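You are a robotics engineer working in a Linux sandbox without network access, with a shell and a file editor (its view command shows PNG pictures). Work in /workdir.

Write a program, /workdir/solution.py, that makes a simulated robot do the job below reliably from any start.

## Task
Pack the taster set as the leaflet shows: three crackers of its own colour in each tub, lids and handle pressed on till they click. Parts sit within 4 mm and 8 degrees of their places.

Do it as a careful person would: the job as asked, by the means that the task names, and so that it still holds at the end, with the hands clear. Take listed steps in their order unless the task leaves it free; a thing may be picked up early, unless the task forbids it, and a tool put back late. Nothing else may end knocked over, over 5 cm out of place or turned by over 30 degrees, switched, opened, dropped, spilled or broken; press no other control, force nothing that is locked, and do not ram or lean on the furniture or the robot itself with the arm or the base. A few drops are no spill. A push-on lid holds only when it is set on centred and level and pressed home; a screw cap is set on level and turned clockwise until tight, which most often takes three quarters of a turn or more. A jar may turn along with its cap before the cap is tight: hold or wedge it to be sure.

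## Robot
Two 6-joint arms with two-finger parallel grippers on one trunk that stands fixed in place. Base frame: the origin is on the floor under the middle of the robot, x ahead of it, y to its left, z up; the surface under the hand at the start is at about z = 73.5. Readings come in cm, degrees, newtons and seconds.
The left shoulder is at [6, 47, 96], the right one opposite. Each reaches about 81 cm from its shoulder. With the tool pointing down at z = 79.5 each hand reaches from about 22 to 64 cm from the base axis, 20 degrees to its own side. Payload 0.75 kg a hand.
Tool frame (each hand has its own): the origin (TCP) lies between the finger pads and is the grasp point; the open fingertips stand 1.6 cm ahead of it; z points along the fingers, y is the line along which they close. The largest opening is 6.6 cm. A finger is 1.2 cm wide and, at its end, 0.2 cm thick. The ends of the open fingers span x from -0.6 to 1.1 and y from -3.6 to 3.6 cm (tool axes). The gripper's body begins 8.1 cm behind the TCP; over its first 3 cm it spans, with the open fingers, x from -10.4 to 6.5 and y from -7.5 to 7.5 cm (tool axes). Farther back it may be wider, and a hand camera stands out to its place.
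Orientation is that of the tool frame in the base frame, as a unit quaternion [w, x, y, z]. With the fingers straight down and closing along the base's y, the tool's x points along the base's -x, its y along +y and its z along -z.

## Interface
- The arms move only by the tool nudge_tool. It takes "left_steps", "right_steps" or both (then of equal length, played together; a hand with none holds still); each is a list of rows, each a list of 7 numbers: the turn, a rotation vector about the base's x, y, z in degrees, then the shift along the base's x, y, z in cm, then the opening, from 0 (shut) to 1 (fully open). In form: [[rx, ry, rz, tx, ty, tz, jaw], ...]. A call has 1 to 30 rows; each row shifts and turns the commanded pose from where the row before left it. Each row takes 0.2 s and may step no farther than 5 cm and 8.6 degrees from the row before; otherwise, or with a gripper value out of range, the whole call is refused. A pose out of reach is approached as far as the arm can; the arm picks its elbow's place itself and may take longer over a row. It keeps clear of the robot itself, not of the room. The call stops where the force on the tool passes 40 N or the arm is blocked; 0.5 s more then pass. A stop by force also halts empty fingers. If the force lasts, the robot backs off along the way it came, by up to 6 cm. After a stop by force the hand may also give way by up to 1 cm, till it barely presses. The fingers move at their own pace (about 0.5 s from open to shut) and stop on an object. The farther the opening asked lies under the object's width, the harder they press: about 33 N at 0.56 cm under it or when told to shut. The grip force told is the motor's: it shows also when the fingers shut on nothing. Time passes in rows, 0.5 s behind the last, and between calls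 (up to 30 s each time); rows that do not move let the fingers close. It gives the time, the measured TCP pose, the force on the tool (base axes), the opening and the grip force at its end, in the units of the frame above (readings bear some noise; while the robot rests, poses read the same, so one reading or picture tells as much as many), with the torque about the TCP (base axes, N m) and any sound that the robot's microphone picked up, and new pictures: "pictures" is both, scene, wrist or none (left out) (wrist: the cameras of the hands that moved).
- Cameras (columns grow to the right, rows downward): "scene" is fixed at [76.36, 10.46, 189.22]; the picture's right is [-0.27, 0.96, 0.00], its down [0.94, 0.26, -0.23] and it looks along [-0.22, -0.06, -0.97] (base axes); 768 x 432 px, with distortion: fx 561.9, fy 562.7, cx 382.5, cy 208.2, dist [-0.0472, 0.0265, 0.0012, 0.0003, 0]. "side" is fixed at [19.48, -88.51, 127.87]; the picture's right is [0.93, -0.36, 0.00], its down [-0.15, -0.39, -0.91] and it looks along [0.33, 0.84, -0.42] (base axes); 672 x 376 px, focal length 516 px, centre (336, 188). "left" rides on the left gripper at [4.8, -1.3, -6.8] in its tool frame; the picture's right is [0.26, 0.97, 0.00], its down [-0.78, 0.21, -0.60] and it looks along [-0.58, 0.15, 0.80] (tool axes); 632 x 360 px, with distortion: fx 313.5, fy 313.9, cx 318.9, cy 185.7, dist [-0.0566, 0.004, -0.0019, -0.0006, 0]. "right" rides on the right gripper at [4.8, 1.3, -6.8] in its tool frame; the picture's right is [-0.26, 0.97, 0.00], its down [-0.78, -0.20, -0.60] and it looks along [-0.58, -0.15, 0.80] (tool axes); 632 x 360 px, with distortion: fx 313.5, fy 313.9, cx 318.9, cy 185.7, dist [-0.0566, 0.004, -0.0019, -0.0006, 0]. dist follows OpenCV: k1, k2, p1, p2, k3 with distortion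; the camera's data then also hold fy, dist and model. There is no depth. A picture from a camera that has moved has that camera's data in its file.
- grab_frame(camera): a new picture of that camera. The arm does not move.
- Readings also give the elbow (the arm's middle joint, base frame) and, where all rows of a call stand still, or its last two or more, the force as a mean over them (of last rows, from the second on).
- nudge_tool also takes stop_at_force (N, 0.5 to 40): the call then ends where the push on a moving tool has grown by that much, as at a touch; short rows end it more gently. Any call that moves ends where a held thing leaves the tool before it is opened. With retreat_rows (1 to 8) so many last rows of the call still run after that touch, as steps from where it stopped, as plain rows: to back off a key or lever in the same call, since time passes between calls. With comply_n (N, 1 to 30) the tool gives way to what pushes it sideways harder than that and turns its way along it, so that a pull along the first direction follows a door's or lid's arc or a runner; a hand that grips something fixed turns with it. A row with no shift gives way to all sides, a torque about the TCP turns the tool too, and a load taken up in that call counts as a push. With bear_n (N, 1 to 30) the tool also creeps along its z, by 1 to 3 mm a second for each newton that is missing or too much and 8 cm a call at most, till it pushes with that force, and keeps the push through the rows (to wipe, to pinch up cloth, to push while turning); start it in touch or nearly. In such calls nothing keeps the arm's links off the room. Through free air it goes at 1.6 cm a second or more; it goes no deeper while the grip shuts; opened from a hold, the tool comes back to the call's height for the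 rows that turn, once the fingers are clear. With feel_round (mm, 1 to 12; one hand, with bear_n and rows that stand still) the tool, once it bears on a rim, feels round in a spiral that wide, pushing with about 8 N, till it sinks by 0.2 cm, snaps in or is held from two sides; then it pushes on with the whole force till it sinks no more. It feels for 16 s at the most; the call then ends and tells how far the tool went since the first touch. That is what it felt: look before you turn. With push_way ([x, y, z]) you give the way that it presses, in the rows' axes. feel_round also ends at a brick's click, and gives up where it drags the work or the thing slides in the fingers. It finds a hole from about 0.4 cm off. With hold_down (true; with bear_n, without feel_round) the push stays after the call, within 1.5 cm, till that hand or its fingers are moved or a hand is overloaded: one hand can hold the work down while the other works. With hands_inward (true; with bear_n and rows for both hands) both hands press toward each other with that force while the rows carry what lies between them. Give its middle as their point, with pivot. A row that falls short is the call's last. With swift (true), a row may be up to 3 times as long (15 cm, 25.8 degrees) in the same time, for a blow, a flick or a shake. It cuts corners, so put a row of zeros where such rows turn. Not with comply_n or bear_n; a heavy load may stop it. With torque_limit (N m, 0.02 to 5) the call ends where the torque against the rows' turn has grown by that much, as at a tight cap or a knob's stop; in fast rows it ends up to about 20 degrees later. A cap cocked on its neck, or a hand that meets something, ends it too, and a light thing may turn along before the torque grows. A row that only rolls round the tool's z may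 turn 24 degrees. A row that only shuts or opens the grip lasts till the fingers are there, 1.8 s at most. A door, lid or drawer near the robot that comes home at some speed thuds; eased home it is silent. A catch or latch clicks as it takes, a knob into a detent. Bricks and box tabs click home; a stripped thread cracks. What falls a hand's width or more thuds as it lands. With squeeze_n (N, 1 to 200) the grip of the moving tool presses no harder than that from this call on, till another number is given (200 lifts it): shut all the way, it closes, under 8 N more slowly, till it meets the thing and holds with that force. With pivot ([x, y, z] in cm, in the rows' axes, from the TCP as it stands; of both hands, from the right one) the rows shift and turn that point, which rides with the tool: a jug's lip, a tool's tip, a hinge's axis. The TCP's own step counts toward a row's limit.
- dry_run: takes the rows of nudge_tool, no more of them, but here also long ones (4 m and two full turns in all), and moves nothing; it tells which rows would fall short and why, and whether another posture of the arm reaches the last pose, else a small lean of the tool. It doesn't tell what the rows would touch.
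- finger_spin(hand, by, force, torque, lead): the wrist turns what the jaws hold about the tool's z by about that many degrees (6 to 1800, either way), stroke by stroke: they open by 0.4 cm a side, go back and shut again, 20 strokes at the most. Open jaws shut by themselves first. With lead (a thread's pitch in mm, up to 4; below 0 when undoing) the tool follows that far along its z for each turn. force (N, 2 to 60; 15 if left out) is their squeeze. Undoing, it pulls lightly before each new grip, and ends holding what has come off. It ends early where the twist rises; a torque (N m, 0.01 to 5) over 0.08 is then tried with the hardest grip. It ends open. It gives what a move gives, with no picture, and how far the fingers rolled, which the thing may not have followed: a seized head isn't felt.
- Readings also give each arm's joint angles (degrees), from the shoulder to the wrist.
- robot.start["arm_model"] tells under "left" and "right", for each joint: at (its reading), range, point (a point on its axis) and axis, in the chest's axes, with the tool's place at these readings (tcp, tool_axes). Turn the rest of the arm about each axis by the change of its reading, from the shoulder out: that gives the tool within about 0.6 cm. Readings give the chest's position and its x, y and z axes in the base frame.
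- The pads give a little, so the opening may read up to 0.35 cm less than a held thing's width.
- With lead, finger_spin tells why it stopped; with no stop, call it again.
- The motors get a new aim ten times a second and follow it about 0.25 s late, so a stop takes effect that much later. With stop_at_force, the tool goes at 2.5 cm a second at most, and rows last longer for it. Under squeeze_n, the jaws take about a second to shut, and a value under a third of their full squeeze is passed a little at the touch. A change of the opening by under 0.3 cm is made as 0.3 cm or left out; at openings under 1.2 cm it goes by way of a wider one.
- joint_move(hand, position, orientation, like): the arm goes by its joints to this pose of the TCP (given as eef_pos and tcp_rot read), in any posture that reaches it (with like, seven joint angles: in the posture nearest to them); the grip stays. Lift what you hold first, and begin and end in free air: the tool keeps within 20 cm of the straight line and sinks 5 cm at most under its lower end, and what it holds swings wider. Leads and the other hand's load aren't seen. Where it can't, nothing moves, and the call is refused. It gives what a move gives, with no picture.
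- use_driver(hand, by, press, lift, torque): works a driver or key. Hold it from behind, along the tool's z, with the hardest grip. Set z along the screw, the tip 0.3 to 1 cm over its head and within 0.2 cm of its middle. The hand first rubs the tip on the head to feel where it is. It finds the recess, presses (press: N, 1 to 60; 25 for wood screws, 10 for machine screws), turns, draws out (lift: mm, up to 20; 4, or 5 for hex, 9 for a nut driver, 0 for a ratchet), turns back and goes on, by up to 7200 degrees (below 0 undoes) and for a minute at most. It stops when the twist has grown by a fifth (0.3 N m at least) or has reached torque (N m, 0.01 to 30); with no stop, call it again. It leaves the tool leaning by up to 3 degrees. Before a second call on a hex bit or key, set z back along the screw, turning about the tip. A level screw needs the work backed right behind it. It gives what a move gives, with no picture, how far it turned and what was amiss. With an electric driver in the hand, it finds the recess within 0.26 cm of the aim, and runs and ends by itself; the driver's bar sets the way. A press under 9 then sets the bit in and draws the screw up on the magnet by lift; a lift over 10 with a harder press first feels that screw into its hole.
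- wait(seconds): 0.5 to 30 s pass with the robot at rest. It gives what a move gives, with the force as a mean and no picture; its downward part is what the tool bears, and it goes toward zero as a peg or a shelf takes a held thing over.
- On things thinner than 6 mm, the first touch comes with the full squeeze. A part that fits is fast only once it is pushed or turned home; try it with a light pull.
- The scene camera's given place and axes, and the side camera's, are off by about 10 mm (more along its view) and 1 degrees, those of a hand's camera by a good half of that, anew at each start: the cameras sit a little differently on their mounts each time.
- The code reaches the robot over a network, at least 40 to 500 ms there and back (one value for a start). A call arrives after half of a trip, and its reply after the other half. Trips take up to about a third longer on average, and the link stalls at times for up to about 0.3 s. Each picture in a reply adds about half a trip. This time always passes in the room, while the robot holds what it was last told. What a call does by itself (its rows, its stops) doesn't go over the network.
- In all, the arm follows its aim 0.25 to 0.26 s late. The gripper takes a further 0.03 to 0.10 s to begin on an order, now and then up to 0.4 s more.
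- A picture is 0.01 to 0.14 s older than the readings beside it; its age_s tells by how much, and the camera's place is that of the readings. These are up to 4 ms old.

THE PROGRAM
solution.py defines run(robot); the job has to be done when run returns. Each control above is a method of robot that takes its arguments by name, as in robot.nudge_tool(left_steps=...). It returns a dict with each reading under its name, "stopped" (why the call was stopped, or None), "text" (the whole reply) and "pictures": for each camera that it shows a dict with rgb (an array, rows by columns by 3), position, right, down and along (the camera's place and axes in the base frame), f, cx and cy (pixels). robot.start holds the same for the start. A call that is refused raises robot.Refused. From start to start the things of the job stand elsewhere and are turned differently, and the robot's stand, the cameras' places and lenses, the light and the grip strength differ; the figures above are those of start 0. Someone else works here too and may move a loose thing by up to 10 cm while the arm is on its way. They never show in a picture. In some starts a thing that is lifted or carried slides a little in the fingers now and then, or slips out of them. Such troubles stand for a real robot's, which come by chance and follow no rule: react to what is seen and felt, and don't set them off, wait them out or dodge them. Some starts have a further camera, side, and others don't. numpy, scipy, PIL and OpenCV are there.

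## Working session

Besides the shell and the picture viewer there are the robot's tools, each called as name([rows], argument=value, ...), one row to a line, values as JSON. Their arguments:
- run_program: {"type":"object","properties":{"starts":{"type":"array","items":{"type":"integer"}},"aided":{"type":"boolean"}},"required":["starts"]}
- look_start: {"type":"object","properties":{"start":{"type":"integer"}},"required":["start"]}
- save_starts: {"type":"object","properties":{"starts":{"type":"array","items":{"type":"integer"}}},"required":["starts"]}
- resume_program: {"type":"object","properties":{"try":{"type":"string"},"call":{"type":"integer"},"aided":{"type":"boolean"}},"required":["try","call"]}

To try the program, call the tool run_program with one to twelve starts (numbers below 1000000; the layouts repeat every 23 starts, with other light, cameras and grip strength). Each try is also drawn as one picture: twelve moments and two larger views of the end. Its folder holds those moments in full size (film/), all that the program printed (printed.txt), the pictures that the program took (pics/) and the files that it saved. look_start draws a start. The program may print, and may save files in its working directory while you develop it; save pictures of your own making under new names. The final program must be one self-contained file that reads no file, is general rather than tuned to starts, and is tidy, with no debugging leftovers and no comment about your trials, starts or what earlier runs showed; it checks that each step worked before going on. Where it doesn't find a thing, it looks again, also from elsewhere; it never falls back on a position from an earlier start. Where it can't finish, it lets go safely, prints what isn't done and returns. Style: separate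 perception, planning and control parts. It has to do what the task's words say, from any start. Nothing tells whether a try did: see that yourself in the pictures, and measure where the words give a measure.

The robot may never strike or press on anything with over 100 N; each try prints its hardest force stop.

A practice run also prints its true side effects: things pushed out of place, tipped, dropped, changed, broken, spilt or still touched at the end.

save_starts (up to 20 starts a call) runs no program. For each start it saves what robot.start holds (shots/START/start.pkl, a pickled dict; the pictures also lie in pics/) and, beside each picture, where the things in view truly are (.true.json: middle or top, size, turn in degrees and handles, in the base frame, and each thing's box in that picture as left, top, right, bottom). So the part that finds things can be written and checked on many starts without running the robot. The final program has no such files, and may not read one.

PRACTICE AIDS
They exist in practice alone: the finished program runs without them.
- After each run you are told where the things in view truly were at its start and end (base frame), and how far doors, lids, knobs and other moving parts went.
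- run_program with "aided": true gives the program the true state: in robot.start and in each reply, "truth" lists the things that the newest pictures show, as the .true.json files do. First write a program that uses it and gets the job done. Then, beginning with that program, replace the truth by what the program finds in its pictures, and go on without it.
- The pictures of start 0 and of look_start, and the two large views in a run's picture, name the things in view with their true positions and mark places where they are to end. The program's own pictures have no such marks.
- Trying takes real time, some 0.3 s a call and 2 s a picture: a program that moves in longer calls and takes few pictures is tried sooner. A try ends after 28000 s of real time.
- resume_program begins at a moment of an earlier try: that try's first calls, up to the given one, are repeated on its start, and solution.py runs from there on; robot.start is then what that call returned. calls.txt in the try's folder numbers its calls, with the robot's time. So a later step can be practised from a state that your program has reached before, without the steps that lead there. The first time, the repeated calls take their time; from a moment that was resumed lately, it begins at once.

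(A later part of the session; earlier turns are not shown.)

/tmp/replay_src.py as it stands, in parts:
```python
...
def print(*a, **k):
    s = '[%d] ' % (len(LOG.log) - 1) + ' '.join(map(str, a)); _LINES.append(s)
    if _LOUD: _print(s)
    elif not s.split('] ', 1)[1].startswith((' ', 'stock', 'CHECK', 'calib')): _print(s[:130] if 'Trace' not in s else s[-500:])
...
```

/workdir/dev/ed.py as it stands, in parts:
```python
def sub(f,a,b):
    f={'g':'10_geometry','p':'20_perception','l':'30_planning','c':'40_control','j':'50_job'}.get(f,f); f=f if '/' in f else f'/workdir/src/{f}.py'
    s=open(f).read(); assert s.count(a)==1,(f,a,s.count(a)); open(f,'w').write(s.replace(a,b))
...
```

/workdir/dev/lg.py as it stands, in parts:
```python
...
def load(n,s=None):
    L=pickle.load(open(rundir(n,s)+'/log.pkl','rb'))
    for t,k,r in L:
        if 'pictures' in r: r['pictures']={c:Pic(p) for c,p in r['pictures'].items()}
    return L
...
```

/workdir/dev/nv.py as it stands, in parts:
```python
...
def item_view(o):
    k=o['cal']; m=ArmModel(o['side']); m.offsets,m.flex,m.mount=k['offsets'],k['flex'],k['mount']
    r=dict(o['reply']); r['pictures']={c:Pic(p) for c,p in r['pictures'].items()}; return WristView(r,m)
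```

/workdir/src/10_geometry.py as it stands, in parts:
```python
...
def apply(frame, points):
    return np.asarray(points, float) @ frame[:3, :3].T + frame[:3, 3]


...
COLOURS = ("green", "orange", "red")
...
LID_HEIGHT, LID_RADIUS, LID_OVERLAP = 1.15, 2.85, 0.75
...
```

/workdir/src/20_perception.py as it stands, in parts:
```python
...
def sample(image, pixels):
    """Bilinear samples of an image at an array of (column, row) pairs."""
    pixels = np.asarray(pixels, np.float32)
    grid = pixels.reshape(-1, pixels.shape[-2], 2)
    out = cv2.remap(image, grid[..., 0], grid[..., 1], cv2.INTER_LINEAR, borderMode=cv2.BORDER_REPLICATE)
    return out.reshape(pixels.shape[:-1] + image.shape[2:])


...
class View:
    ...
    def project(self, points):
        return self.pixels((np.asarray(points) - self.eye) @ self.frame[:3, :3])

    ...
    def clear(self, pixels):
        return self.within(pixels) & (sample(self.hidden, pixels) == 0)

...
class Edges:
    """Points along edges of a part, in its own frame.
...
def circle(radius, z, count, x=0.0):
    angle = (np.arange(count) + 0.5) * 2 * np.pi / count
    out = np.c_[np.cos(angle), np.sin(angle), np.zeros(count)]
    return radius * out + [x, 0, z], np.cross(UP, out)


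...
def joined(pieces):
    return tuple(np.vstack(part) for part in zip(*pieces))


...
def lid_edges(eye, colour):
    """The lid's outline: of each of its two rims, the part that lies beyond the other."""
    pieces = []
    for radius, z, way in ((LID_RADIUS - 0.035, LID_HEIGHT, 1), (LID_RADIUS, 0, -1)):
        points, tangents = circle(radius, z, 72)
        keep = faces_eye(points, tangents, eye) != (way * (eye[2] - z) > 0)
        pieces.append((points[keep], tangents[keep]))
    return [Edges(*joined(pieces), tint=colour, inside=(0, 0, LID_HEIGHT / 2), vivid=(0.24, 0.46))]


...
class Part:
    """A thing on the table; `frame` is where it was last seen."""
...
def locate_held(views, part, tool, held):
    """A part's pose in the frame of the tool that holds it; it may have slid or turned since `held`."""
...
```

```bash
cd /workdir; cat src/10_geometry.py src/40_control.py
```

```text
"""Packs the taster set: tubs into the carrier, crackers into the tubs, then lids and handle.

Lengths are in cm and angles in radians unless a name says otherwise.  Poses are 4 x 4 matrices.
The file has five parts: geometry, perception, planning, control and the job itself.
"""
import itertools
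from collections import namedtuple
from functools import partial

import cv2
import numpy as np
from scipy.spatial.transform import Rotation

# ======================================================================================
# Geometry: poses, the arms' kinematics and the sizes of the parts
# ======================================================================================

DEG = np.pi / 180
TABLE = 73.5
UP = np.array([0.0, 0.0, 1.0])
SIDES = ("left", "right")
OTHER = {"left": "right", "right": "left"}
OUTWARD = {"left": 1, "right": -1}


def unit(v):
    v = np.asarray(v, float)
    return v / (np.linalg.norm(v, axis=-1, keepdims=True) + 1e-12)


def wrap(angle):
    return (angle + np.pi) % (2 * np.pi) - np.pi


def turn(vector):
    """Rotation matrix of a rotation vector."""
    return cv2.Rodrigues(np.asarray(vector, float))[0]


def turn_vector(matrix):
    return Rotation.from_matrix(matrix[:3, :3]).as_rotvec()


def about_y(angle):
    c, s = np.cos(angle), np.sin(angle)
    return np.array([[c, 0, s], [0, 1, 0], [-s, 0, c]])


def about_z(angle):
    c, s = np.cos(angle), np.sin(angle)
    return np.array([[c, -s, 0], [s, c, 0], [0, 0, 1]])


def pose(place=(0, 0, 0), axes=None):
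    out = np.eye(4)
    out[:3, 3] = place
    if axes is not None:
        out[:3, :3] = axes
    return out


def inverse(frame):
    return pose(-frame[:3, :3].T @ frame[:3, 3], frame[:3, :3].T)


def apply(frame, points):
    return np.asarray(points, float) @ frame[:3, :3].T + frame[:3, 3]


def shifted(frame, shift):
    return pose(frame[:3, 3] + shift, frame[:3, :3])


def raised(frame, height):
    return shifted(frame, UP * height)


def nudged(frame, step):
    """The frame shifted by step[:3] and turned about its origin by step[3:], in outer axes."""
    return pose(frame[:3, 3] + step[:3], turn(step[3:]) @ frame[:3, :3])


def difference(frame, other):
    """The step that takes `other` to `frame`."""
    return np.r_[frame[:3, 3] - other[:3, 3], turn_vector(frame[:3, :3] @ other[:3, :3].T)]


def strides(start, goal, length, angle):
    """Evenly spaced poses on the straight way to the goal, no farther apart than a length and an angle."""
    step = difference(goal, start)
    count = int(max(1, np.ceil(np.linalg.norm(step[:3]) / length), np.ceil(np.linalg.norm(step[3:]) / angle)))
    return [nudged(start, step * (k + 1) / count) for k in range(count)]


def heading(frame):
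    return np.arctan2(frame[1, 0], frame[0, 0])


def tilt(frame):
    return np.arccos(np.clip(frame[2, 2], -1, 1))


def standing(x, y, yaw=0.0, z=TABLE):
    return pose((x, y, z), about_z(yaw))


def righted(frame):
    """The frame turned about its origin, the shortest way, till it stands upright."""
    return nudged(frame, np.r_[0, 0, 0, unit(np.cross(frame[:3, 2], UP)) * tilt(frame)])


def gap(a, b):
    """Distance between two frames as seen from above."""
    return np.linalg.norm(a[:2, 3] - b[:2, 3])


SHOULDER = {"left": np.array([6.0, 47.0, 96.0]), "right": np.array([6.0, -47.0, 96.0])}
UPPER_ARM = np.array([5.955, 0.0, 30.0])
FOREARM = 30.0
WRIST_TO_TCP = 19.96
TOOL_DOWN = np.diag([-1.0, 1.0, -1.0])


def links(side, q):
    """Joint axes, a point on each, and the tool's pose, for six joint angles."""
    upper = about_z(q[0]) @ about_y(q[1])
    fore = upper @ about_y(q[2])
    rolled = fore @ about_z(q[3])
    hand = rolled @ about_y(q[4]) @ about_z(q[5])
    elbow = SHOULDER[side] + upper @ UPPER_ARM
    wrist = elbow + fore[:, 2] * FOREARM
    axes = np.array([UP, upper[:, 1], upper[:, 1], fore[:, 2], rolled[:, 1], hand[:, 2]])
    points = np.array([SHOULDER[side], SHOULDER[side], elbow, wrist, wrist, wrist])
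    return axes, points, pose(wrist + hand[:, 2] * WRIST_TO_TCP, hand)


def forward(side, q):
    return links(side, q)[2]


def wrist_place(side, tool):
    """The middle of the wrist, from the shoulder."""
    return tool[:3, 3] - tool[:3, 2] * WRIST_TO_TCP - SHOULDER[side]


def wrist_reach(side, tool):
    return np.linalg.norm(wrist_place(side, tool))


def joints_for(side, tool):
    """Joint angles (elbow up) for a tool pose; a pose too far away gives the stretched arm."""
    wrist = wrist_place(side, tool)
    upper, crook = np.linalg.norm(UPPER_ARM), np.arctan2(UPPER_ARM[0], UPPER_ARM[2])
    bend = np.arccos(np.clip((wrist @ wrist - upper ** 2 - FOREARM ** 2) / (2 * upper * FOREARM), -1, 1))
    waist = np.arctan2(wrist[1], wrist[0])
    shoulder = (np.arctan2(np.hypot(*wrist[:2]), wrist[2]) - crook
                - np.arctan2(FOREARM * np.sin(bend), upper + FOREARM * np.cos(bend)))
    m = (about_z(waist) @ about_y(shoulder + bend + crook)).T @ tool[:3, :3]
    return np.array([waist, shoulder, bend + crook, np.arctan2(m[1, 2], m[0, 2]),
                     np.arccos(np.clip(m[2, 2], -1, 1)), np.arctan2(m[2, 1], -m[2, 0])])


def gravity_torques(side, q):
    """What the arm's own weight asks of each joint, in N m."""
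    axes, points, tool = links(side, q)
    shoulder, elbow, wrist = points[1:4]
    masses = ((0.79, 0.3 * shoulder + 0.7 * elbow, 2), (0.32, 0.65 * elbow + 0.35 * wrist, 3),
              (0.41, 0.15 * elbow + 0.85 * wrist, 4), (0.11, wrist + tool[:3, 2] * 4.7, 5),
              (0.75, wrist + tool[:3, :3] @ [-1.5, 0, 10], 6))
    torques = np.zeros(6)
    for mass, centre, count in masses:
        lever = centre - points[:count]
        torques[:count] += 0.0981 * mass * (lever[:, 0] * axes[:count, 1] - lever[:, 1] * axes[:count, 0])
    return torques


JOINT_STIFFNESS = np.array([300.0, 300.0, 280.0, 45.0, 55.0, 45.0])
JOINT_SAG = np.array([0, 0.125, 0.125, 0.45, 0.3, 0]) * DEG
JOINT_FRICTION = np.array([0.05, 0.19, 0.16, 0.16, 0.21, 0.13]) * DEG
FRICTION_GROWTH = 0.064 * DEG


def command_for(side, q, ways):
    """The pose to command so that joints going these ways (-1 to 1) get to `q` despite weight and friction."""
    torques = gravity_torques(side, q)
    return forward(side, q - JOINT_SAG * torques + ways * (JOINT_FRICTION + FRICTION_GROWTH * np.abs(torques)))


def give(side, tool, point, force):
    """The step by which the soft joints let the tool yield to a force at a point."""
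    axes, points, _ = links(side, joints_for(side, tool))
    angles = np.cross(axes, point - points) @ force / 100 / JOINT_STIFFNESS
    return angles @ np.c_[np.cross(axes, tool[:3, 3] - points), axes]


class ArmModel:
    """Links an arm's readings to where its hand and camera really are."""

    def __init__(self, side):
        self.side = side
        self.offsets = np.zeros(6)
        self.flex = np.zeros(6)
        self.mount = np.eye(4)

    def true_pose(self, q):
        return forward(self.side, q + self.offsets + self.flex * gravity_torques(self.side, q))

    def readings_for(self, tool):
        q = joints_for(self.side, tool) - self.offsets
        return q - self.flex * gravity_torques(self.side, q)


def read_joints(reply, side):
    """Joint angles from the tool's read pose, which is finer than the joint readings."""
    w, x, y, z = reply[side + "_tcp_rot"]
    return joints_for(side, pose(reply[side + "_eef_pos"], Rotation.from_quat([x, y, z, w]).as_matrix()))


COLOURS = ("green", "orange", "red")

# The carrier's frame lies on the table under its middle; x runs from the green socket to the red.
PLATE = (13.2, 4.16, 0.7)
SOCKET_X = {"green": -7.23, "orange": 0.0, "red": 7.23}
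RING_OUTER, RING_INNER, RING_TOP = 2.896, 2.414, 2.4
DISC_RADIUS = 2.0
BOSS_X, BOSS_OUTER, BOSS_INNER, BOSS_TOP = 11.85, 1.034, 0.52, 2.44

# Tubs, lids and crackers have their frames in the middle of their undersides.
TUB_HEIGHT, TUB_RADIUS = 7.17, 2.57
TUB_RIM = (2.513, 7.19)
TUB_BAND = ((2.478, 4.97), (2.53, 6.12))
LID_HEIGHT, LID_RADIUS, LID_OVERLAP = 1.15, 2.85, 0.75
CRACKER_HEIGHT, CRACKER_RADIUS = 1.65, 1.5
CRACKER_PROFILE = ((0.62, 0.05), (1.06, 0.25), (1.47, 0.75), (1.47, 0.85), (1.06, 1.35), (0.62, 1.55))
TRAY_FLOOR = TABLE + 0.4
LID_ON_TUB = pose(UP * (TUB_HEIGHT - LID_OVERLAP))
CRACKER_IN_MOUTH = pose(UP * (TUB_HEIGHT - 0.45))

# The handle's frame lies midway between the ends of its legs, with x along the bar.
HANDLE_HEIGHT, HANDLE_RADIUS, HANDLE_BEND = 11.3, 0.47, 2.25
HANDLE_GRIP, GRIP_CORNER = (4.2, 0.75, 0.64), 0.2
PEGS = np.array([[-BOSS_X, 0, 0], [BOSS_X, 0, 0]])
STAND = (13.47, 2.42, 0.8)
HANDLE_IN_STAND = 0.84

# Each thing's rough shape, as upright posts along its x axis: x, radius and height.
SHAPES = {"tub": [(0, TUB_RADIUS, TUB_HEIGHT)],
          "lid": [(0, LID_RADIUS, LID_HEIGHT)],
          "cracker": [(0, CRACKER_RADIUS, CRACKER_HEIGHT)],
          "carrier": [(x, 4.5, PLATE[2]) for x in np.linspace(-10, 10, 9)]
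          + [(x, RING_OUTER, RING_TOP) for x in SOCKET_X.values()] + [(x, BOSS_OUTER, BOSS_TOP) for x in PEGS[:, 0]],
          "handle": [(x, 0.8, HANDLE_HEIGHT + HANDLE_GRIP[2]) for x in np.linspace(-BOSS_X, BOSS_X, 21)],
          "stand": [(x, 2.6, STAND[2]) for x in np.linspace(-12, 12, 11)] + [(x, 1.1, 1.9) for x in PEGS[:, 0]]}

# A finger in tool axes: its end, and how its edges run per cm toward the wrist.
TIP_Z, TIP_FRONT, TIP_BACK, TIP_THICKNESS = 1.7, 0.87, -0.11, 0.228
PAD_X = (TIP_FRONT + TIP_BACK) / 2
OUTER_EDGE = np.array([0.204, 0.427, -1.0])
INNER_EDGE = np.array([-0.362, 0.1, -1.0])
FULL_OPENING = 6.6


# ======================================================================================
# Control: moving a hand, gripping and pressing
# ======================================================================================

class Trouble(Exception):
    """A step of the job could not be done."""


def need(value, complaint):
    """The value, unless it is None or False."""
    if value is None or value is False or value is np.False_:
        raise Trouble(complaint)
    return value


class Link:
    """The robot, its newest readings and the number of clicks that it has heard."""

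    def __init__(self, robot):
        self.robot, self.reply, self.clicks = robot, robot.start, 0

    def call(self, control, **arguments):
        try:
            self.reply = getattr(self.robot, control)(**arguments)
        except self.robot.Refused as refusal:
            raise Trouble(str(refusal)) from None
        self.clicks += str(self.reply.get("heard")).count("snap")

    def overhead_view(self):
        picture = self.robot.grab_frame(camera="scene")["pictures"]["scene"]
        view = View(picture, told_camera(picture))
        view.hide_robot(5)
        return view


class Hand:
    """One arm.  Poses given to it and read from it are true poses, not the robot's readings.

    `load` is the thing that it holds and `held` that thing's pose in the tool's frame.
    """

    def __init__(self, link, side):
        self.link, self.side, self.model = link, side, ArmModel(side)
        self.aim = self.command = self.reading
        self.ways = np.zeros(6)
        self.trim = np.zeros(6)
        self.jaw = 1.0
        self.load = self.held = self.width = None
        self.parked = False

    @property
    def reading(self):
        return forward(self.side, read_joints(self.link.reply, self.side))

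    @property
    def pose(self):
        return self.model.true_pose(read_joints(self.link.reply, self.side))

    @property
    def opening(self):
        return self.link.reply[self.side + "_gripper_width"]

    @property
    def push(self):
        return np.linalg.norm(self.link.reply[self.side + "_force"])

    def _aim_for(self, tool):
        return nudged(forward(self.side, self.model.readings_for(tool)), self.trim)

    def _rows_to(self, aim):
        """Rows that make the readings go to a pose close by."""
        q = joints_for(self.side, aim)
        self.ways = np.clip(self.ways + wrap(q - joints_for(self.side, self.aim)) / (0.3 * DEG), -1, 1)
        self.aim, rows = aim, []
        for command in strides(self.command, command_for(self.side, q, self.ways), 4.9, 8.4 * DEG):
            step, self.command = difference(command, self.command), command
            rows.append([*(step[3:] / DEG), *step[:3], self.jaw])
        return rows

    def _send(self, aims, speed=4.0, still=0, **options):
        """Plays straight legs through poses of the readings, at `speed` cm a row at most.

        A stretched arm goes slowly, because its joints' friction then reads as a large force.
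        """
        rows = []
        for aim in aims:
            stretched = max(wrist_reach(self.side, end) for end in (self.aim, aim)) > 57.5
            for stride in strides(self.aim, aim, min(speed, 1.1) if stretched else speed, 7.8 * DEG):
                rows += self._rows_to(stride)
        rows += [[0.0] * 6 + [self.jaw]] * still
        self.parked = False
        while rows:
            batch, rows = rows[:30], rows[30:]
            self.link.call("nudge_tool", **{self.side + "_steps": batch}, **({} if rows else options))
            self._check()

    def _check(self):
        """Raises if the last call was cut short or the load is gone."""
        stop = self.link.reply["stopped"] or ""
        if "out of reach" in self.link.reply["text"]:
            stop = stop or f"a pose is out of the {self.side} hand's reach"
        if stop:
            self.aim = self.command = self.reading
        if self.load is not None and ("left the tool" in stop or self.opening < self.width / 2):
            stop, self.load = f"the {self.load} has slipped out of the fingers", None
        if stop:
            raise Trouble(stop.split(";")[0])

    def jump(self, tool):
        """Goes to a pose in free air by the joints, which also makes the commanded pose known."""
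        self.trim = np.zeros(6)
        aim = self._aim_for(tool)
        x, y, z, w = Rotation.from_matrix(aim[:3, :3]).as_quat()
        self.link.call("joint_move", hand=self.side, position=list(aim[:3, 3]), orientation=[w, x, y, z])
        self.aim = self.command = aim
        self.parked = np.allclose(tool, rest_pose(self.side))

    def move(self, *tools, **options):
        self._send([self._aim_for(tool) for tool in tools], **options)

    def travel(self, tools, **options):
        """Follows a route; what was learnt of the friction at its start fades on the way."""
        aims = []
        for tool in tools:
            aims.append(self._aim_for(tool))
            self.trim = 0.7 * self.trim
        self._send(aims, speed=4.5 if self.load is None else 3.5, **options)

    def shift(self, step, **options):
        self._send([shifted(self.aim, step)], **options)

    def rise_to(self, z):
        """Goes straight up to a height, if it is below it, and makes sure that it has."""
        for _ in range(4):
            if self.pose[2, 3] > z - 0.7:
                return
            self.shift(UP * (z - self.pose[2, 3]), speed=1)
        raise Trouble(f"the {self.side} hand does not rise")

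    def relax(self):
        """Stays where it is, without pushing or pulling."""
        self.aim, self.ways = self.reading, np.zeros(6)
        self._send([self.aim], still=1)

    def look(self, tools=()):
        """Follows a route, if any, and takes a picture with this hand's camera."""
        self.travel(tools, still=1, pictures="wrist")
        return WristView(self.link.reply, self.model)

    def arrive(self, tool, tolerance, points=((0, 0, 0),)):
        """Comes down onto a pose, again and again, till the `points` of the tool are within tolerance.

        The joints' friction leaves the hand off its command, but by much the same each time it
        arrives the same way, so each miss is taken off the next command.  What is left is scatter.
        """
        wanted = apply(tool, points)
        for count in range(8):
            self.move(*run_in(self.side, tool))
            misses, twist = apply(self.pose, points) - wanted, difference(self.pose, tool)[3:]
            worst = max(np.linalg.norm(misses[:, :2], axis=1).max(), 0.4 * np.abs(misses[:, 2]).max(),
                        tolerance * np.linalg.norm(twist) / (1.2 * DEG))
            if worst < tolerance + 0.035 * max(count - 1, 0):
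                return
            if len(wanted) == 1 and np.linalg.norm(twist) < 0.7 * DEG:
                twist = np.zeros(3)
            gain = 1.0 if count == 0 or worst > 0.4 else 0.55
            self.trim = self.trim - gain * np.r_[misses.mean(0) - np.cross(twist, wanted.mean(0) - tool[:3, 3]), twist]
        raise Trouble(f"the {self.side} hand does not get to its place")

    def lower(self, tool):
        """Goes on straight down, from an arrival, to a pose."""
        self.move(tool, speed=0.8)
        short = self.pose[2, 3] - tool[2, 3]
        if 0.12 < short < 0.7:
            self.shift(-short * UP)

    def press(self, tool, point, forces):
        """Pushes a point of the tool straight down on its place at a pose, harder and harder, till it clicks.

        The soft joints turn the command's depth into force; they also yield sideways, which is
        allowed for.  It ends early if the point sinks past its place.  The push is taken off at the end.
        """
        clicks, place = self.link.clicks, apply(tool, point)
        for force in forces:
            self._send([nudged(self._aim_for(tool), -give(self.side, tool, place, force * UP))], speed=0.4)
            above = apply(self.pose, point)[2] - place[2]
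            if self.link.clicks > clicks or self.push > 37 or above < -0.5:
                break
        self.relax()
        return above

    def set_jaws(self, opening):
        self.jaw = float(np.clip(opening / FULL_OPENING, 0, 1))
        self._send([], still=1)

    def take(self, thing, grip):
        """Shuts the fingers on a thing, which they centre, and checks its width."""
        self.jaw = 0.0
        self._send([], still=1, squeeze_n=grip.squeeze)
        self._send([], still=2)
        if not grip.widths[0] < self.opening < grip.widths[1]:
            self.set_jaws(grip.opening)
            raise Trouble(f"the fingers do not close well on the {thing}")
        self.load, self.held, self.width = thing, inverse(self.pose) @ thing.frame, self.opening
        if grip is not GRIPS["leg"]:
            self.held[1, 3] -= apply(self.held, UP * grip.height)[1]

    def let_go(self, opening):
        self.load = self.held = None
        self.set_jaws(opening)
```

```bash
cd /workdir/dev; cat ed.py; echo ------; cat nv.py; echo ------; cat d6.py; echo ------; cat d1.py; echo -----; cat d5.py; echo ----; cat mk.py; ls /workdir/runs | tail -40
```

```text
def sub(f,a,b):
    f={'g':'10_geometry','p':'20_perception','l':'30_planning','c':'40_control','j':'50_job'}.get(f,f); f=f if '/' in f else f'/workdir/src/{f}.py'
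    s=open(f).read(); assert s.count(a)==1,(f,a,s.count(a)); open(f,'w').write(s.replace(a,b))
def between(f,a,b,new):
    """replace from the start of a up to (not including) b"""
    f={'g':'10_geometry','p':'20_perception','l':'30_planning','c':'40_control','j':'50_job'}.get(f,f); f=f if '/' in f else f'/workdir/src/{f}.py'
    s=open(f).read(); assert s.count(a)==1,(f,a,s.count(a)); i=s.index(a); j=s.index(b,i+1) if b else len(s); open(f,'w').write(s[:i]+new+s[j:])
------
"""views of a run with the calibration that they had"""
from pf import *
class Run:
    def __init__(s,run):
        run=str(run); s.name=run; s.L=load(*run.split('_')); s.N=pickle.load(open(rundir(*run.split('_'))+'/notes.pkl','rb'))[0]
        s.cal={k['id']:k for i,t,k in s.N if t=='view'}
    def notes(s,tag): return [k for i,t,k in s.N if t==tag]
    def view(s,id):
        if isinstance(id,int): id=[k for k in s.cal if k[0]==id][0]
        k=s.cal[id]; m=ArmModel(id[1]); m.offsets,m.flex,m.mount=k['offsets'],k['flex'],k['mount']; return WristView(s.L[id[0]][2],m)
    def truth(s,id): return s.L[id[0]][2].get('truth') or []
def tframe(t): return standing(*t['centre'][:2],t['yaw']*DEG,t['foot_top_z'][0])
def tname(kind,c): return {'tub':c+' taster tub','lid':c+' taster lid','cracker':c+' wheel cracker','carrier':'pink tub carrier','handle':'pink carrier handle'}[kind]
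def draw(v,items,S=1.5):
    im=np.clip(v.rgb[...,::-1],0,255).astype(np.uint8).copy(); im[v.hidden>0]=(im[v.hidden>0]*.6+[60,0,0]).astype(np.uint8); im=cv2.resize(im,None,fx=S,fy=S,interpolation=cv2.INTER_CUBIC)
    for F,outline in items:
        for e in outline(apply(inverse(F),v.eye)):
            if len(e.points):
                for p in v.project(apply(F,e.points)):
                    if abs(p).max()<3000: cv2.circle(im,tuple(np.round(((p+.5)*S-.5)*4).astype(int)),5,(255,255,0),-1,cv2.LINE_AA,2)
    return im
def item_view(o):
    k=o['cal']; m=ArmModel(o['side']); m.offsets,m.flex,m.mount=k['offsets'],k['flex'],k['mount']
    r=dict(o['reply']); r['pictures']={c:Pic(p) for c,p in r['pictures'].items()}; return WristView(r,m)
------
"""lids on tubs and on the table"""
from nv import *
S=pickle.load(open('set_lid.pkl','rb')); FITS=[]
_fe=G['fit_edges']
def fe(*a,**k): r=_fe(*a,**k); FITS.append(r); return r
G['fit_edges']=fe
rows=[]; ag=[]
for o in S:
    if o['tag']=='held': continue
    v=item_view(o); p=Part(*o['part']); t=o['truth'][0] if o['truth'] else None; FITS.clear()
    if o['tag']=='seated':
        r=locate_on_tub(v,p,o['last']@inverse(LID_ON_TUB)); on=t is not None and t['centre'][2]>80 and gap(tframe(t),o['last'])<3
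        f=FITS[0] if r is None else min(FITS,key=lambda f:np.abs(f.frame-r).sum())
        rows.append((on,r is not None,o['found'] is not None,f.agreeing,round(f.share,2),round(gap(f.frame,o['last']),2),round(tilt(f.frame)/DEG,1),t and t['tilt'],o['run'],o['call'],p.colour,len(FITS)))
    elif o['last'][2,3]<TABLE+3 and o['found'] is not None:
        r=confirm([v],p,o['found']); ag.append((9 if r is None else np.linalg.norm(r[:3,3]-o['found'][:3,3]),FITS[-1].share,*(np.zeros(3) if r is None else r[:3,3]-o['found'][:3,3])))
import collections; print(collections.Counter(r[:3] for r in rows))
good=[r for r in rows if r[0] and r[1] and r[7]<4]; a=np.array([r[3:7] for r in good]); print('n,share,gap,tilt',np.percentile(a,[0,1,10,50,90,99,100],axis=0).T,'searches',sum(r[-1]>1 for r in good))
for r in rows:
    if r[0]!=r[1] or r[0] and r[7]>=4: print(r)
print('table',np.percentile(ag,[0,1,50,99,100],axis=0).T)
------
from nv import *
ims=[];lab=[]
for a in sys.argv[1:]:
    run,ids=a.split(':'); R=Run(run)
    for i in map(int,ids.split(',')):
        v=R.view(i); k=[k for k in R.notes('held') if k['id'][0]==i]
        if k:
            k=k[0]; F=v.tool@(k['found'] if k['found'] is not None else k['last'])
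        else:
            k=[k for k in R.notes('seated') if k['id'][0]==i][0]; F=k['found'] if k['found'] is not None else k['last']
        im=draw(v,[(F,partial(LOOKS[k['part'][0]].edges,colour=k['part'][1]))],1.5); c=(v.project(F[:3,3])*1.5).astype(int); x=np.clip(c[0]-230,0,im.shape[1]-460); y=np.clip(c[1]-190,0,im.shape[0]-340)
        ims.append(im[y:y+340,x:x+460]); lab.append(f'{run} {i}')
mont(ims,3,'/workdir/v/a.png',1,lab)
-----
"""recovery from a wrong guess"""
from nv import *
kind=sys.argv[1]; S=[o for o in pickle.load(open(f'set_{kind}.pkl','rb')) if o['tag']=='held' and o['found'] is not None]; rng=np.random.default_rng(1); rows=[]
for o in S[int(sys.argv[2])::int(sys.argv[3])]:
    v=item_view(o); p=Part(*o['part']); ref=locate_held([v],p,v.tool,o['last'])
    if ref is None or np.linalg.norm(difference(ref,o['last'])[:3])>.6: continue
    pad=pose((PAD_X,0,TIP_Z-.4)); a=rng.choice([-1,1])*rng.uniform(3,25); s=np.r_[rng.uniform(-.5,.5),0,rng.uniform(-.5,0.1)]
    g=pad@pose(s,about_y(a*DEG))@inverse(pad)@ref; r=locate_held([v],p,v.tool,g)
    d=None if r is None else difference(r,ref); rows.append((9 if r is None else np.linalg.norm(d[:3]),90 if r is None else np.arccos(min(1,r[:3,2]@ref[:3,2]))/DEG,o['run'],o['call'],round(a),round(azimuth_and_lean(inverse(ref))[1]/DEG)))
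a=np.array([r[:2] for r in rows]); print(len(a),np.percentile(a,[50,75,90,97,100],axis=0).T)
for r in sorted(rows,key=lambda r:-r[1])[:10]: print('%.2f %.1f'%r[:2],r[2:])
----
"""mk.py EXPERIMENT|job [RUN[_START] CALL]"""
import sys,glob,pickle,py_compile
a=sys.argv[1:]; parts=sorted(glob.glob('/workdir/src/*.py'))
s=''.join(open(f).read() for f in parts)
if a[0]!='final':
    s+=open('/workdir/dev/xbase.py').read()+open(f'/workdir/dev/{a[0]}.py').read()
    st,fr='',0
    if len(a)>1:
        r=a[1].split('_'); d=sorted(glob.glob('/workdir/runs/%03d_start%s'%(int(r[0]),r[1] if len(r)>1 else '*')))[0]; fr=int(a[2])
        N=pickle.load(open(d+'/notes.pkl','rb'))[0]; c={i:k['data'] for i,t,k in N if t=='checkpoint'}
        if fr not in c: sys.exit(f'checkpoints: {list(c)}')
        st=c[fr]
    s+=f'\n_STATE={st!r}\n_FROM={fr}\n'+open('/workdir/dev/harness.py').read()
open('/workdir/solution.py','w').write(s); py_compile.compile('/workdir/solution.py',doraise=True)
033_start470043
033_start480049
033_start490055
033_start500061
033_start510067
034_start520073
034_start530079
034_start540085
034_start550091
034_start560097
034_start570103
036_start11661
036_start520073
036_start550091
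036_start610007
036_start620013
036_start630019
036_start640002
036_start650008
036_start660014
036_start670020
036_start680016
036_start690022
037_start700005
037_start701018
037_start702031
037_start703044
037_start704057
037_start705070
037_start706083
037_start707096
037_start708109
037_start709122
037_start710135
037_start711148
038_start700005
038_start701018
038_start705070
038_start707096
038_start710135
```

```bash
cd /workdir/dev; python d1.py 38_707096:313,338 38_710135:369,393 2>&1 | tail -5; ls /workdir/runs/ | grep 707096; cat harness.py | head -120
```

```text
037_start707096
038_start707096

# ---- development harness ----
import pickle as _pk, traceback as _tb, io as _io, base64 as _b64, zlib as _zl, time as _time
np.set_printoptions(precision=2, suppress=True, linewidth=220)
class _Log:
    def __init__(s, robot):
        s._r = robot; s.start = robot.start; s.Refused = robot.Refused; s.log = [('skipped', {}, {})] * _FROM; s.truth = {}; s.newest = []; s.refused = 0
        s._add('start', {}, robot.start)
    def _add(s, name, k, r):
        for t in r.get('truth') or []:
            if 'cracker' not in t['name']: s.truth[t['name']] = t
        if r.get('truth'): s.newest = r['truth']
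        for c, p in (r.get('pictures') or {}).items(): p['_id'] = (len(s.log), c)
        r = dict(r)
        r['pictures'] = {c: dict(p, rgb=cv2.imencode('.png', p['rgb'], [cv2.IMWRITE_PNG_COMPRESSION, 1])[1]) for c, p in (r.get('pictures') or {}).items()}
        s.log.append((name, k, r))
    def __getattr__(s, name):
        f = getattr(s._r, name)
        def g(**k):
            try: r = f(**k)
            except s.Refused as e:
                s.log.append((name, k, {'refused': str(e)})); print('REFUSED', e); raise
            s._add(name, k, r); return r
        return g
_NOTES = []
def note(tag, **k): _NOTES.append((len(LOG.log) - 1, tag, k))
_print = print
_LINES = []
def print(*a, **k):
    s = '[%d] ' % (len(LOG.log) - 1) + ' '.join(map(str, a)); _LINES.append(s)
    if _LOUD: _print(s)
    elif not s.split('] ', 1)[1].startswith((' ', 'stock', 'CHECK', 'calib')): _print(s[:130] if 'Trace' not in s else s[-500:])
_LOUD = __name__ == 'sol'
_vi = View.__init__
def _vinit(s, picture, frame): _vi(s, picture, frame); s.id = picture.get('_id')
View.__init__ = _vinit
_wi = WristView.__init__
def _winit(s, reply, model):
    _wi(s, reply, model); _MODELS[model.side] = model
    note('view', id=s.id, offsets=model.offsets.copy(), flex=model.flex.copy(), mount=model.mount.copy())
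WristView.__init__ = _winit
_MODELS = {}
class _P(_pk.Pickler):
    def persistent_id(s, o):
        if o is LOG: return 'robot'
        if isinstance(o, type) and o.__module__ == View.__module__: return 'class ' + o.__name__
        if isinstance(o, dict) and 'rgb' in o: return 'none'
    def reducer_override(s, o):
        if not isinstance(o, type) and type(o).__module__ == View.__module__ and o is not LOG: return type(o).__new__, (type(o),), o.__dict__
        return NotImplemented
class _U(_pk.Unpickler):
    def persistent_load(s, p): return LOG if p == 'robot' else None if p == 'none' else globals()[p[6:]]
def checkpoint(state, tag=''):
    b = _io.BytesIO(); _P(b).dump((state, LOG.truth)); note('checkpoint', data=_b64.b64encode(_zl.compress(b.getvalue())).decode()); print('CHECKPOINT', tag)
def resumed():
    if not _STATE: return None
    state, LOG.truth = _U(_io.BytesIO(_zl.decompress(_b64.b64decode(_STATE)))).load()
    return state
_run = run
def run(robot):
    global LOG
    LOG = _Log(robot); t0 = _time.time()
    try: _run(LOG)
    except Exception: print(_tb.format_exc())
    finally:
        print('real s', round(_time.time() - t0), 'cpu', round(_time.process_time()))
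        open('dbg.txt', 'w').write('\n'.join(_LINES) + '\n')
        _pk.dump(LOG.log, open('log.pkl', 'wb'))
        _pk.dump((_NOTES, {k: (m.offsets, m.flex, m.mount) for k, m in _MODELS.items()}), open('notes.pkl', 'wb'))
```

View /workdir/v/a.png

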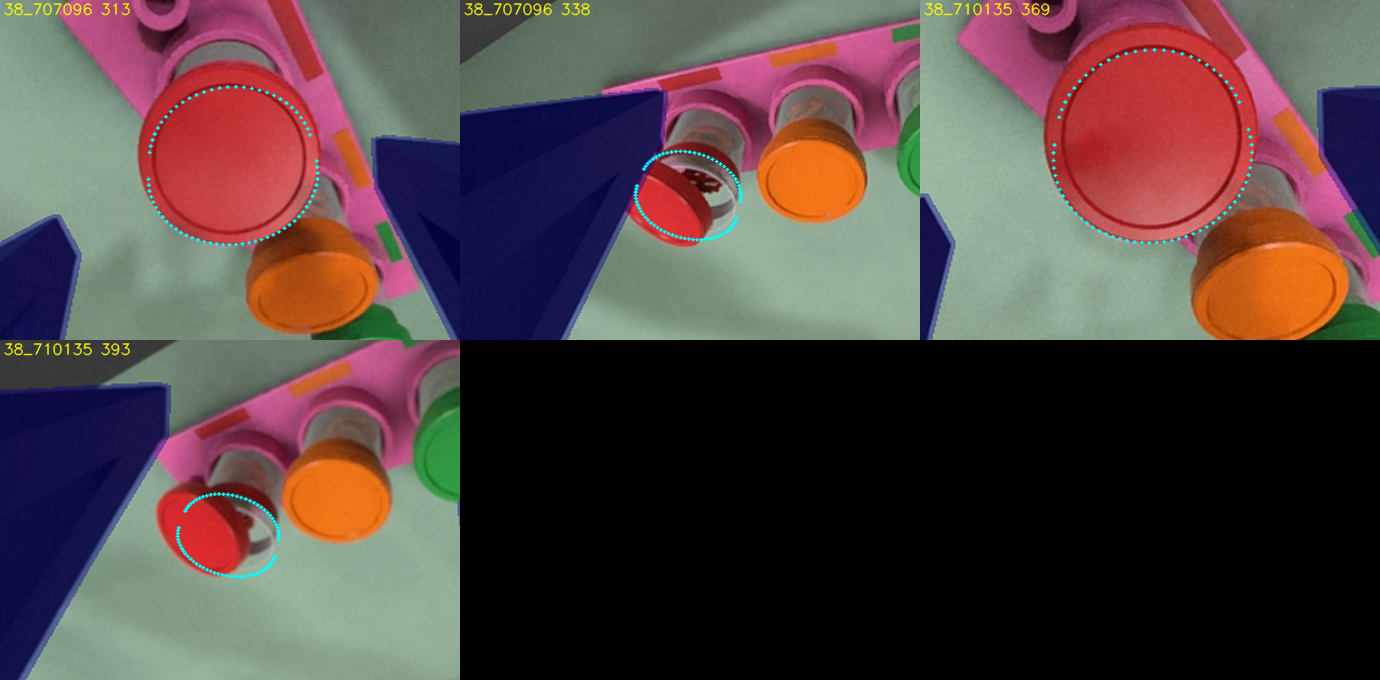

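```bash
cd /workdir/dev; cat d3.py; cat d4.py; cat > d7.py <<'E'
"""profile of the lid's top along its radius"""
from nv import *
S=[o for o in pickle.load(open('set_lid.pkl','rb')) if o['tag']=='held' and o['found'] is not None]
rs=np.arange(1.8,3.0,0.025); P={c:[] for c in COLOURS}
for o in S[::4]:
    v=item_view(o); p=Part(*o['part']); h=locate_held([v],p,v.tool,o['last'])
    if h is None: continue
    F=v.tool@h; row=[]
    for r in rs:
        px=v.project(apply(F,circle(r,LID_HEIGHT,48)[0])); ok=v.clear(px)
        row.append(np.median(sample(v.rgb,px[ok]).sum(-1)) if ok.sum()>5 else np.nan)
    P[p.colour].append(np.array(row)/row[0])
for c in COLOURS: print(c,len(P[c])); print(' '.join('%.3f:%.2f'%(r,x) for r,x in zip(rs,np.nanmedian(P[c],0))))
E
python d7.py
```

```text
"""held lid benchmark: chains the fits of each grasp from the grasp's own pose"""
from nv import *
S=[o for o in pickle.load(open('set_lid.pkl','rb')) if o['tag']=='held']
kind='lid'; rows=[]; prev=None; FITS=[]
_fe=G['fit_edges']
def fe(*a,**k): r=_fe(*a,**k); FITS.append(r); return r
G['fit_edges']=fe
for o in S:
    v=item_view(o); p=Part(*o['part'])
    new=prev is None or prev['run']!=o['run'] or not np.allclose(o['last'],prev['found'] if prev['found'] is not None else prev['last'])
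    if new: held=o['last']
    FITS.clear(); r=locate_held([v],p,v.tool,held); n=len(FITS)
    if r is None: rows.append((o['run'],o['call'],p.colour,new,9,9,FITS[0].agreeing,FITS[0].share,n,np.zeros(6)))
    else:
        f=min(FITS,key=lambda f:np.abs(f.frame-v.tool@r).sum()); d=difference(r,held)
        rows.append((o['run'],o['call'],p.colour,new,np.linalg.norm(apply(r,p.corners())-apply(held,p.corners()),axis=1).max(),np.linalg.norm(d[3:])/DEG,f.agreeing,f.share,n,d*np.r_[1,1,1,[57.3]*3])); held=r
    prev=o
for new in(True,False):
    a=np.array([r[4:9] for r in rows if r[3]==new]); print('first' if new else 'later',len(a),'move',np.percentile(a[:,0],[50,90,99,100]),'deg',np.percentile(a[:,1],[50,90,99,100]),'n',np.percentile(a[:,2],[0,1,10,50]),'share',np.percentile(a[:,3],[0,1,10,50]),'searches',(a[:,4]>1).sum(),'mean',np.mean([r[9] for r in rows if r[3]==new],0))
for r in sorted(rows,key=lambda r:-r[4])[:14]: print(r[:4],'%.2f %.1f %d %.2f %d'%r[4:9],r[9])
print([(r[0],r[1],r[6],round(r[7],2)) for r in sorted(rows,key=lambda r:r[7])[:9]])
from nv import *
S=[o for o in pickle.load(open('set_lid.pkl','rb')) if o['tag']=='held']; T=pickle.load(open('tub_err.pkl','rb'))
prev=None; E=[]; ims=[]; lab=[]
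for o in S:
    v=item_view(o); p=Part(*o['part'])
    new=prev is None or prev['run']!=o['run'] or not np.allclose(o['last'],prev['found'] if prev['found'] is not None else prev['last'])
    if new: held=first_=o['last']; te=None
    r=locate_held([v],p,v.tool,held); held=r; prev=o
    te=T.get((o['run'],o['call']),te)
    if te is not None and o['truth'] and o['found'] is not None:
        t=o['truth'][0]; e=[v.tool[:3,:3].T@(apply(v.tool@h,[0,0,.575])-t['centre']-te) for h in(first_,o['found'],r)]
        E.append((np.ravel(e),[tilt(v.tool@h)/DEG-t['tilt'] for h in(first_,o['found'],r)],new,o['run'],o['call']))
    if (o['run'],o['call']) in [('036_640002',319),('036_680016',259),('026_3156',361),('031_234567',291),('026_4014',268),('026_4014',322),('026_3156',418),('031_53535',264),('038_710135',298),('038_710135',361),('038_707096',304),('031_11661',330)]:
        F=v.tool@r; im=draw(v,[(F,partial(lid_edges,colour=p.colour))],1.5); c=(v.project(F[:3,3])*1.5).astype(int); x=np.clip(c[0]-230,0,im.shape[1]-460); y=np.clip(c[1]-190,0,im.shape[0]-340)
        ims.append(im[y:y+340,x:x+460]); lab.append(f"{o['run']} {o['call']}")
for new in(True,False):
  a=np.array([e[0] for e in E if e[2]==new]).reshape(-1,3,3); b=np.array([e[1] for e in E if e[2]==new])
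  for i,n in enumerate(('grasp','old','new')): print(new,n,'mean',a[:,i].mean(0),'sd',a[:,i].std(0),'norm',np.percentile(np.linalg.norm(a[:,i],axis=1),[50,90,99,100]),'tilt',np.percentile(abs(b[:,i]),[50,90,99,100]))
print([(e[3],e[4],e[0][6:]) for e in sorted(E,key=lambda e:-np.linalg.norm(e[0][6:]))[:6]])
mont(ims,3,'/workdir/v/a.png',1,lab)
green 29
1.800:1.00 1.825:1.00 1.850:1.00 1.875:1.00 1.900:1.00 1.925:1.00 1.950:0.99 1.975:0.99 2.000:0.99 2.025:0.99 2.050:0.98 2.075:0.98 2.100:0.97 2.125:0.97 2.150:0.96 2.175:0.96 2.200:0.95 2.225:0.95 2.250:0.93 2.275:0.93 2.300:0.91 2.325:0.91 2.350:0.91 2.375:0.92 2.400:0.94 2.425:0.95 2.450:0.96 2.475:0.96 2.500:0.97 2.525:0.98 2.550:0.98 2.575:0.98 2.600:0.98 2.625:1.00 2.650:1.01 2.675:1.04 2.700:1.07 2.725:1.11 2.750:1.13 2.775:1.20 2.800:1.29 2.825:1.47 2.850:1.70 2.875:1.92 2.900:2.17 2.925:2.19 2.950:2.21 2.975:2.24
orange 31
1.800:1.00 1.825:1.00 1.850:1.00 1.875:1.00 1.900:1.00 1.925:1.00 1.950:0.99 1.975:0.99 2.000:0.99 2.025:0.98 2.050:0.98 2.075:0.98 2.100:0.97 2.125:0.97 2.150:0.96 2.175:0.96 2.200:0.96 2.225:0.95 2.250:0.93 2.275:0.92 2.300:0.90 2.325:0.91 2.350:0.94 2.375:0.96 2.400:0.96 2.425:0.97 2.450:0.97 2.475:0.98 2.500:0.98 2.525:1.00 2.550:1.00 2.575:1.01 2.600:1.03 2.625:1.03 2.650:1.05 2.675:1.08 2.700:1.11 2.725:1.13 2.750:1.16 2.775:1.21 2.800:1.28 2.825:1.37 2.850:1.45 2.875:1.46 2.900:1.52 2.925:1.54 2.950:1.55 2.975:1.55
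red 32
1.800:1.00 1.825:1.00 1.850:1.00 1.875:0.99 1.900:0.99 1.925:0.99 1.950:0.99 1.975:0.99 2.000:0.98 2.025:0.98 2.050:0.98 2.075:0.97 2.100:0.97 2.125:0.96 2.150:0.96 2.175:0.95 2.200:0.95 2.225:0.93 2.250:0.92 2.275:0.91 2.300:0.89 2.325:0.89 2.350:0.90 2.375:0.91 2.400:0.93 2.425:0.94 2.450:0.95 2.475:0.95 2.500:0.96 2.525:0.97 2.550:0.98 2.575:0.99 2.600:0.99 2.625:1.00 2.650:1.03 2.675:1.04 2.700:1.05 2.725:1.10 2.750:1.12 2.775:1.18 2.800:1.28 2.825:1.41 2.850:1.62 2.875:1.82 2.900:1.96 2.925:2.10 2.950:2.16 2.975:2.18
```

```bash
cd /workdir/dev; cp -r ../src ../src_old8; (python d3.py | head -2; python d4.py | head -6; python d5.py lid 0 3 | head -6) > /tmp/base.txt 2>&1
python - <<'E'
from ed import *
sub('p','''    return [Edges(*joined(pieces), tint=colour, inside=(0, 0, LID_HEIGHT / 2), vivid=(0.24, 0.46))]''','''    return [Edges(*joined(pieces), tint=colour, inside=(0, 0, LID_HEIGHT / 2), vivid=(0.24, 0.46)),
            Edges(*circle(LID_GROOVE, LID_HEIGHT, 48), tint="dark", width=0.12)]''')
sub('g','LID_HEIGHT, LID_RADIUS, LID_OVERLAP = 1.15, 2.85, 0.75','LID_HEIGHT, LID_RADIUS, LID_GROOVE, LID_OVERLAP = 1.15, 2.85, 2.32, 0.75')
E
cat /tmp/base.txt; echo; python d3.py | head -2; python d4.py | head -6; python d5.py lid 0 3 | head -6; python d6.py > /tmp/d6.txt; head -6 /tmp/d6.txt; wc -l /tmp/d6.txt; tail -6 /tmp/d6.txt
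```

```text
first 169 move [0.15 0.28 0.53 1.8 ] deg [ 1.29  2.17  3.13 21.59] n [34.   38.36 47.   51.  ] share [0.76 0.77 0.81 0.88] searches 1 mean [-0.06  0.    0.07 -0.27 -1.05  0.02]
later 199 move [0.07 0.16 0.31 0.47] deg [0.71 1.86 3.02 5.07] n [35.   37.98 43.   53.  ] share [0.68 0.72 0.75 0.92] searches 19 mean [ 0.    0.   -0.01  0.1   0.04 -0.05]
True grasp mean [ 0.14 -0.01 -0.1 ] sd [0.11 0.07 0.09] norm [0.19 0.32 0.56 0.79] tilt [ 0.36  0.85  3.33 22.18]
True old mean [ 0.11 -0.01 -0.07] sd [0.06 0.07 0.06] norm [0.16 0.24 0.3  0.35] tilt [0.45 0.98 1.69 2.32]
True new mean [ 0.09 -0.01 -0.03] sd [0.06 0.08 0.06] norm [0.14 0.22 0.28 0.35] tilt [0.87 1.9  2.74 3.33]
False grasp mean [ 0.13 -0.01 -0.1 ] sd [0.12 0.07 0.13] norm [0.19 0.38 0.74 0.76] tilt [ 0.36  0.98  6.68 22.56]
False old mean [ 0.07 -0.01 -0.05] sd [0.2  0.08 0.15] norm [0.17 0.28 1.14 1.21] tilt [0.55 1.53 8.69 9.4 ]
False new mean [ 0.09 -0.   -0.04] sd [0.06 0.08 0.07] norm [0.14 0.21 0.3  0.34] tilt [0.52 1.25 2.92 3.47]
120 [[ 0.02  0.03  0.06  0.16  1.26]
 [ 0.32  0.67  1.74  3.98 53.43]]
0.80 53.4 ('031_86868', 306, 17, 40)
0.77 47.9 ('033_440025', 275, 22, 40)
1.26 7.6 ('038_710135', 293, -24, 29)
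0.03 4.2 ('038_707096', 348, -9, -24)

first 169 move [0.09 0.21 0.51 1.86] deg [ 0.72  1.12  2.98 22.93] n [62.   65.36 71.8  79.  ] share [0.57 0.63 0.69 0.75] searches 83 mean [-0.05  0.01  0.04 -0.09 -0.52  0.  ]
later 199 move [0.04 0.11 9.   9.  ] deg [ 0.41  1.05  9.   48.3 ] n [49. 51. 68. 81.] share [0.47 0.48 0.66 0.77] searches 77 mean [-0.   -0.    0.01  0.16  0.21 -0.04]
118 [[0.01 0.02 0.04 0.05 0.11]
 [0.16 0.29 0.45 0.59 3.73]]
0.11 3.7 ('026_3156', 418, -19, -1)
0.01 1.6 ('038_707096', 348, -21, -22)
0.07 0.7 ('036_660014', 321, 14, -1)
0.05 0.6 ('033_470043', 257, 18, 20)
Counter({(np.True_, True, True): 312, (False, False, False): 166, (np.True_, False, True): 21, (np.True_, False, False): 6})
n,share,gap,tilt [[ 45.    53.1   60.    79.    98.   106.9  111.  ]
 [  0.45   0.47   0.51   0.7    0.87   0.93   0.94]
 [  0.01   0.02   0.05   0.14   0.29   0.65   0.69]
 [  0.1    0.1    0.3    0.7    2.     6.5    6.8 ]] searches 0
(np.True_, False, True, 50, 0.42, np.float64(0.48), np.float64(2.7), 0, '026_2303', 384, 'orange', 1)
38 /tmp/d6.txt
(np.True_, False, False, 57, 0.47, np.float64(1.53), np.float64(3.7), 22, '038_710135', 395, 'red', 1)
table [[ 0.    0.    0.04  0.15  0.19]
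 [ 0.78  0.79  0.9   0.97  0.97]
 [-0.14 -0.08 -0.02  0.06  0.17]
 [-0.04 -0.03 -0.    0.04  0.07]
 [-0.07 -0.03  0.03  0.12  0.14]]Traceback (most recent call last):
  File "/workdir/dev/d4.py", line 11, in <module>
    t=o['truth'][0]; e=[v.tool[:3,:3].T@(apply(v.tool@h,[0,0,.575])-t['centre']-te) for h in(first_,o['found'],r)]
                                               ~~~~~~^~
ValueError: matmul: Input operand 1 does not have enough dimensions (has 0, gufunc core with signature (n?,k),(k,m?)->(n?,m?) requires 1)
```

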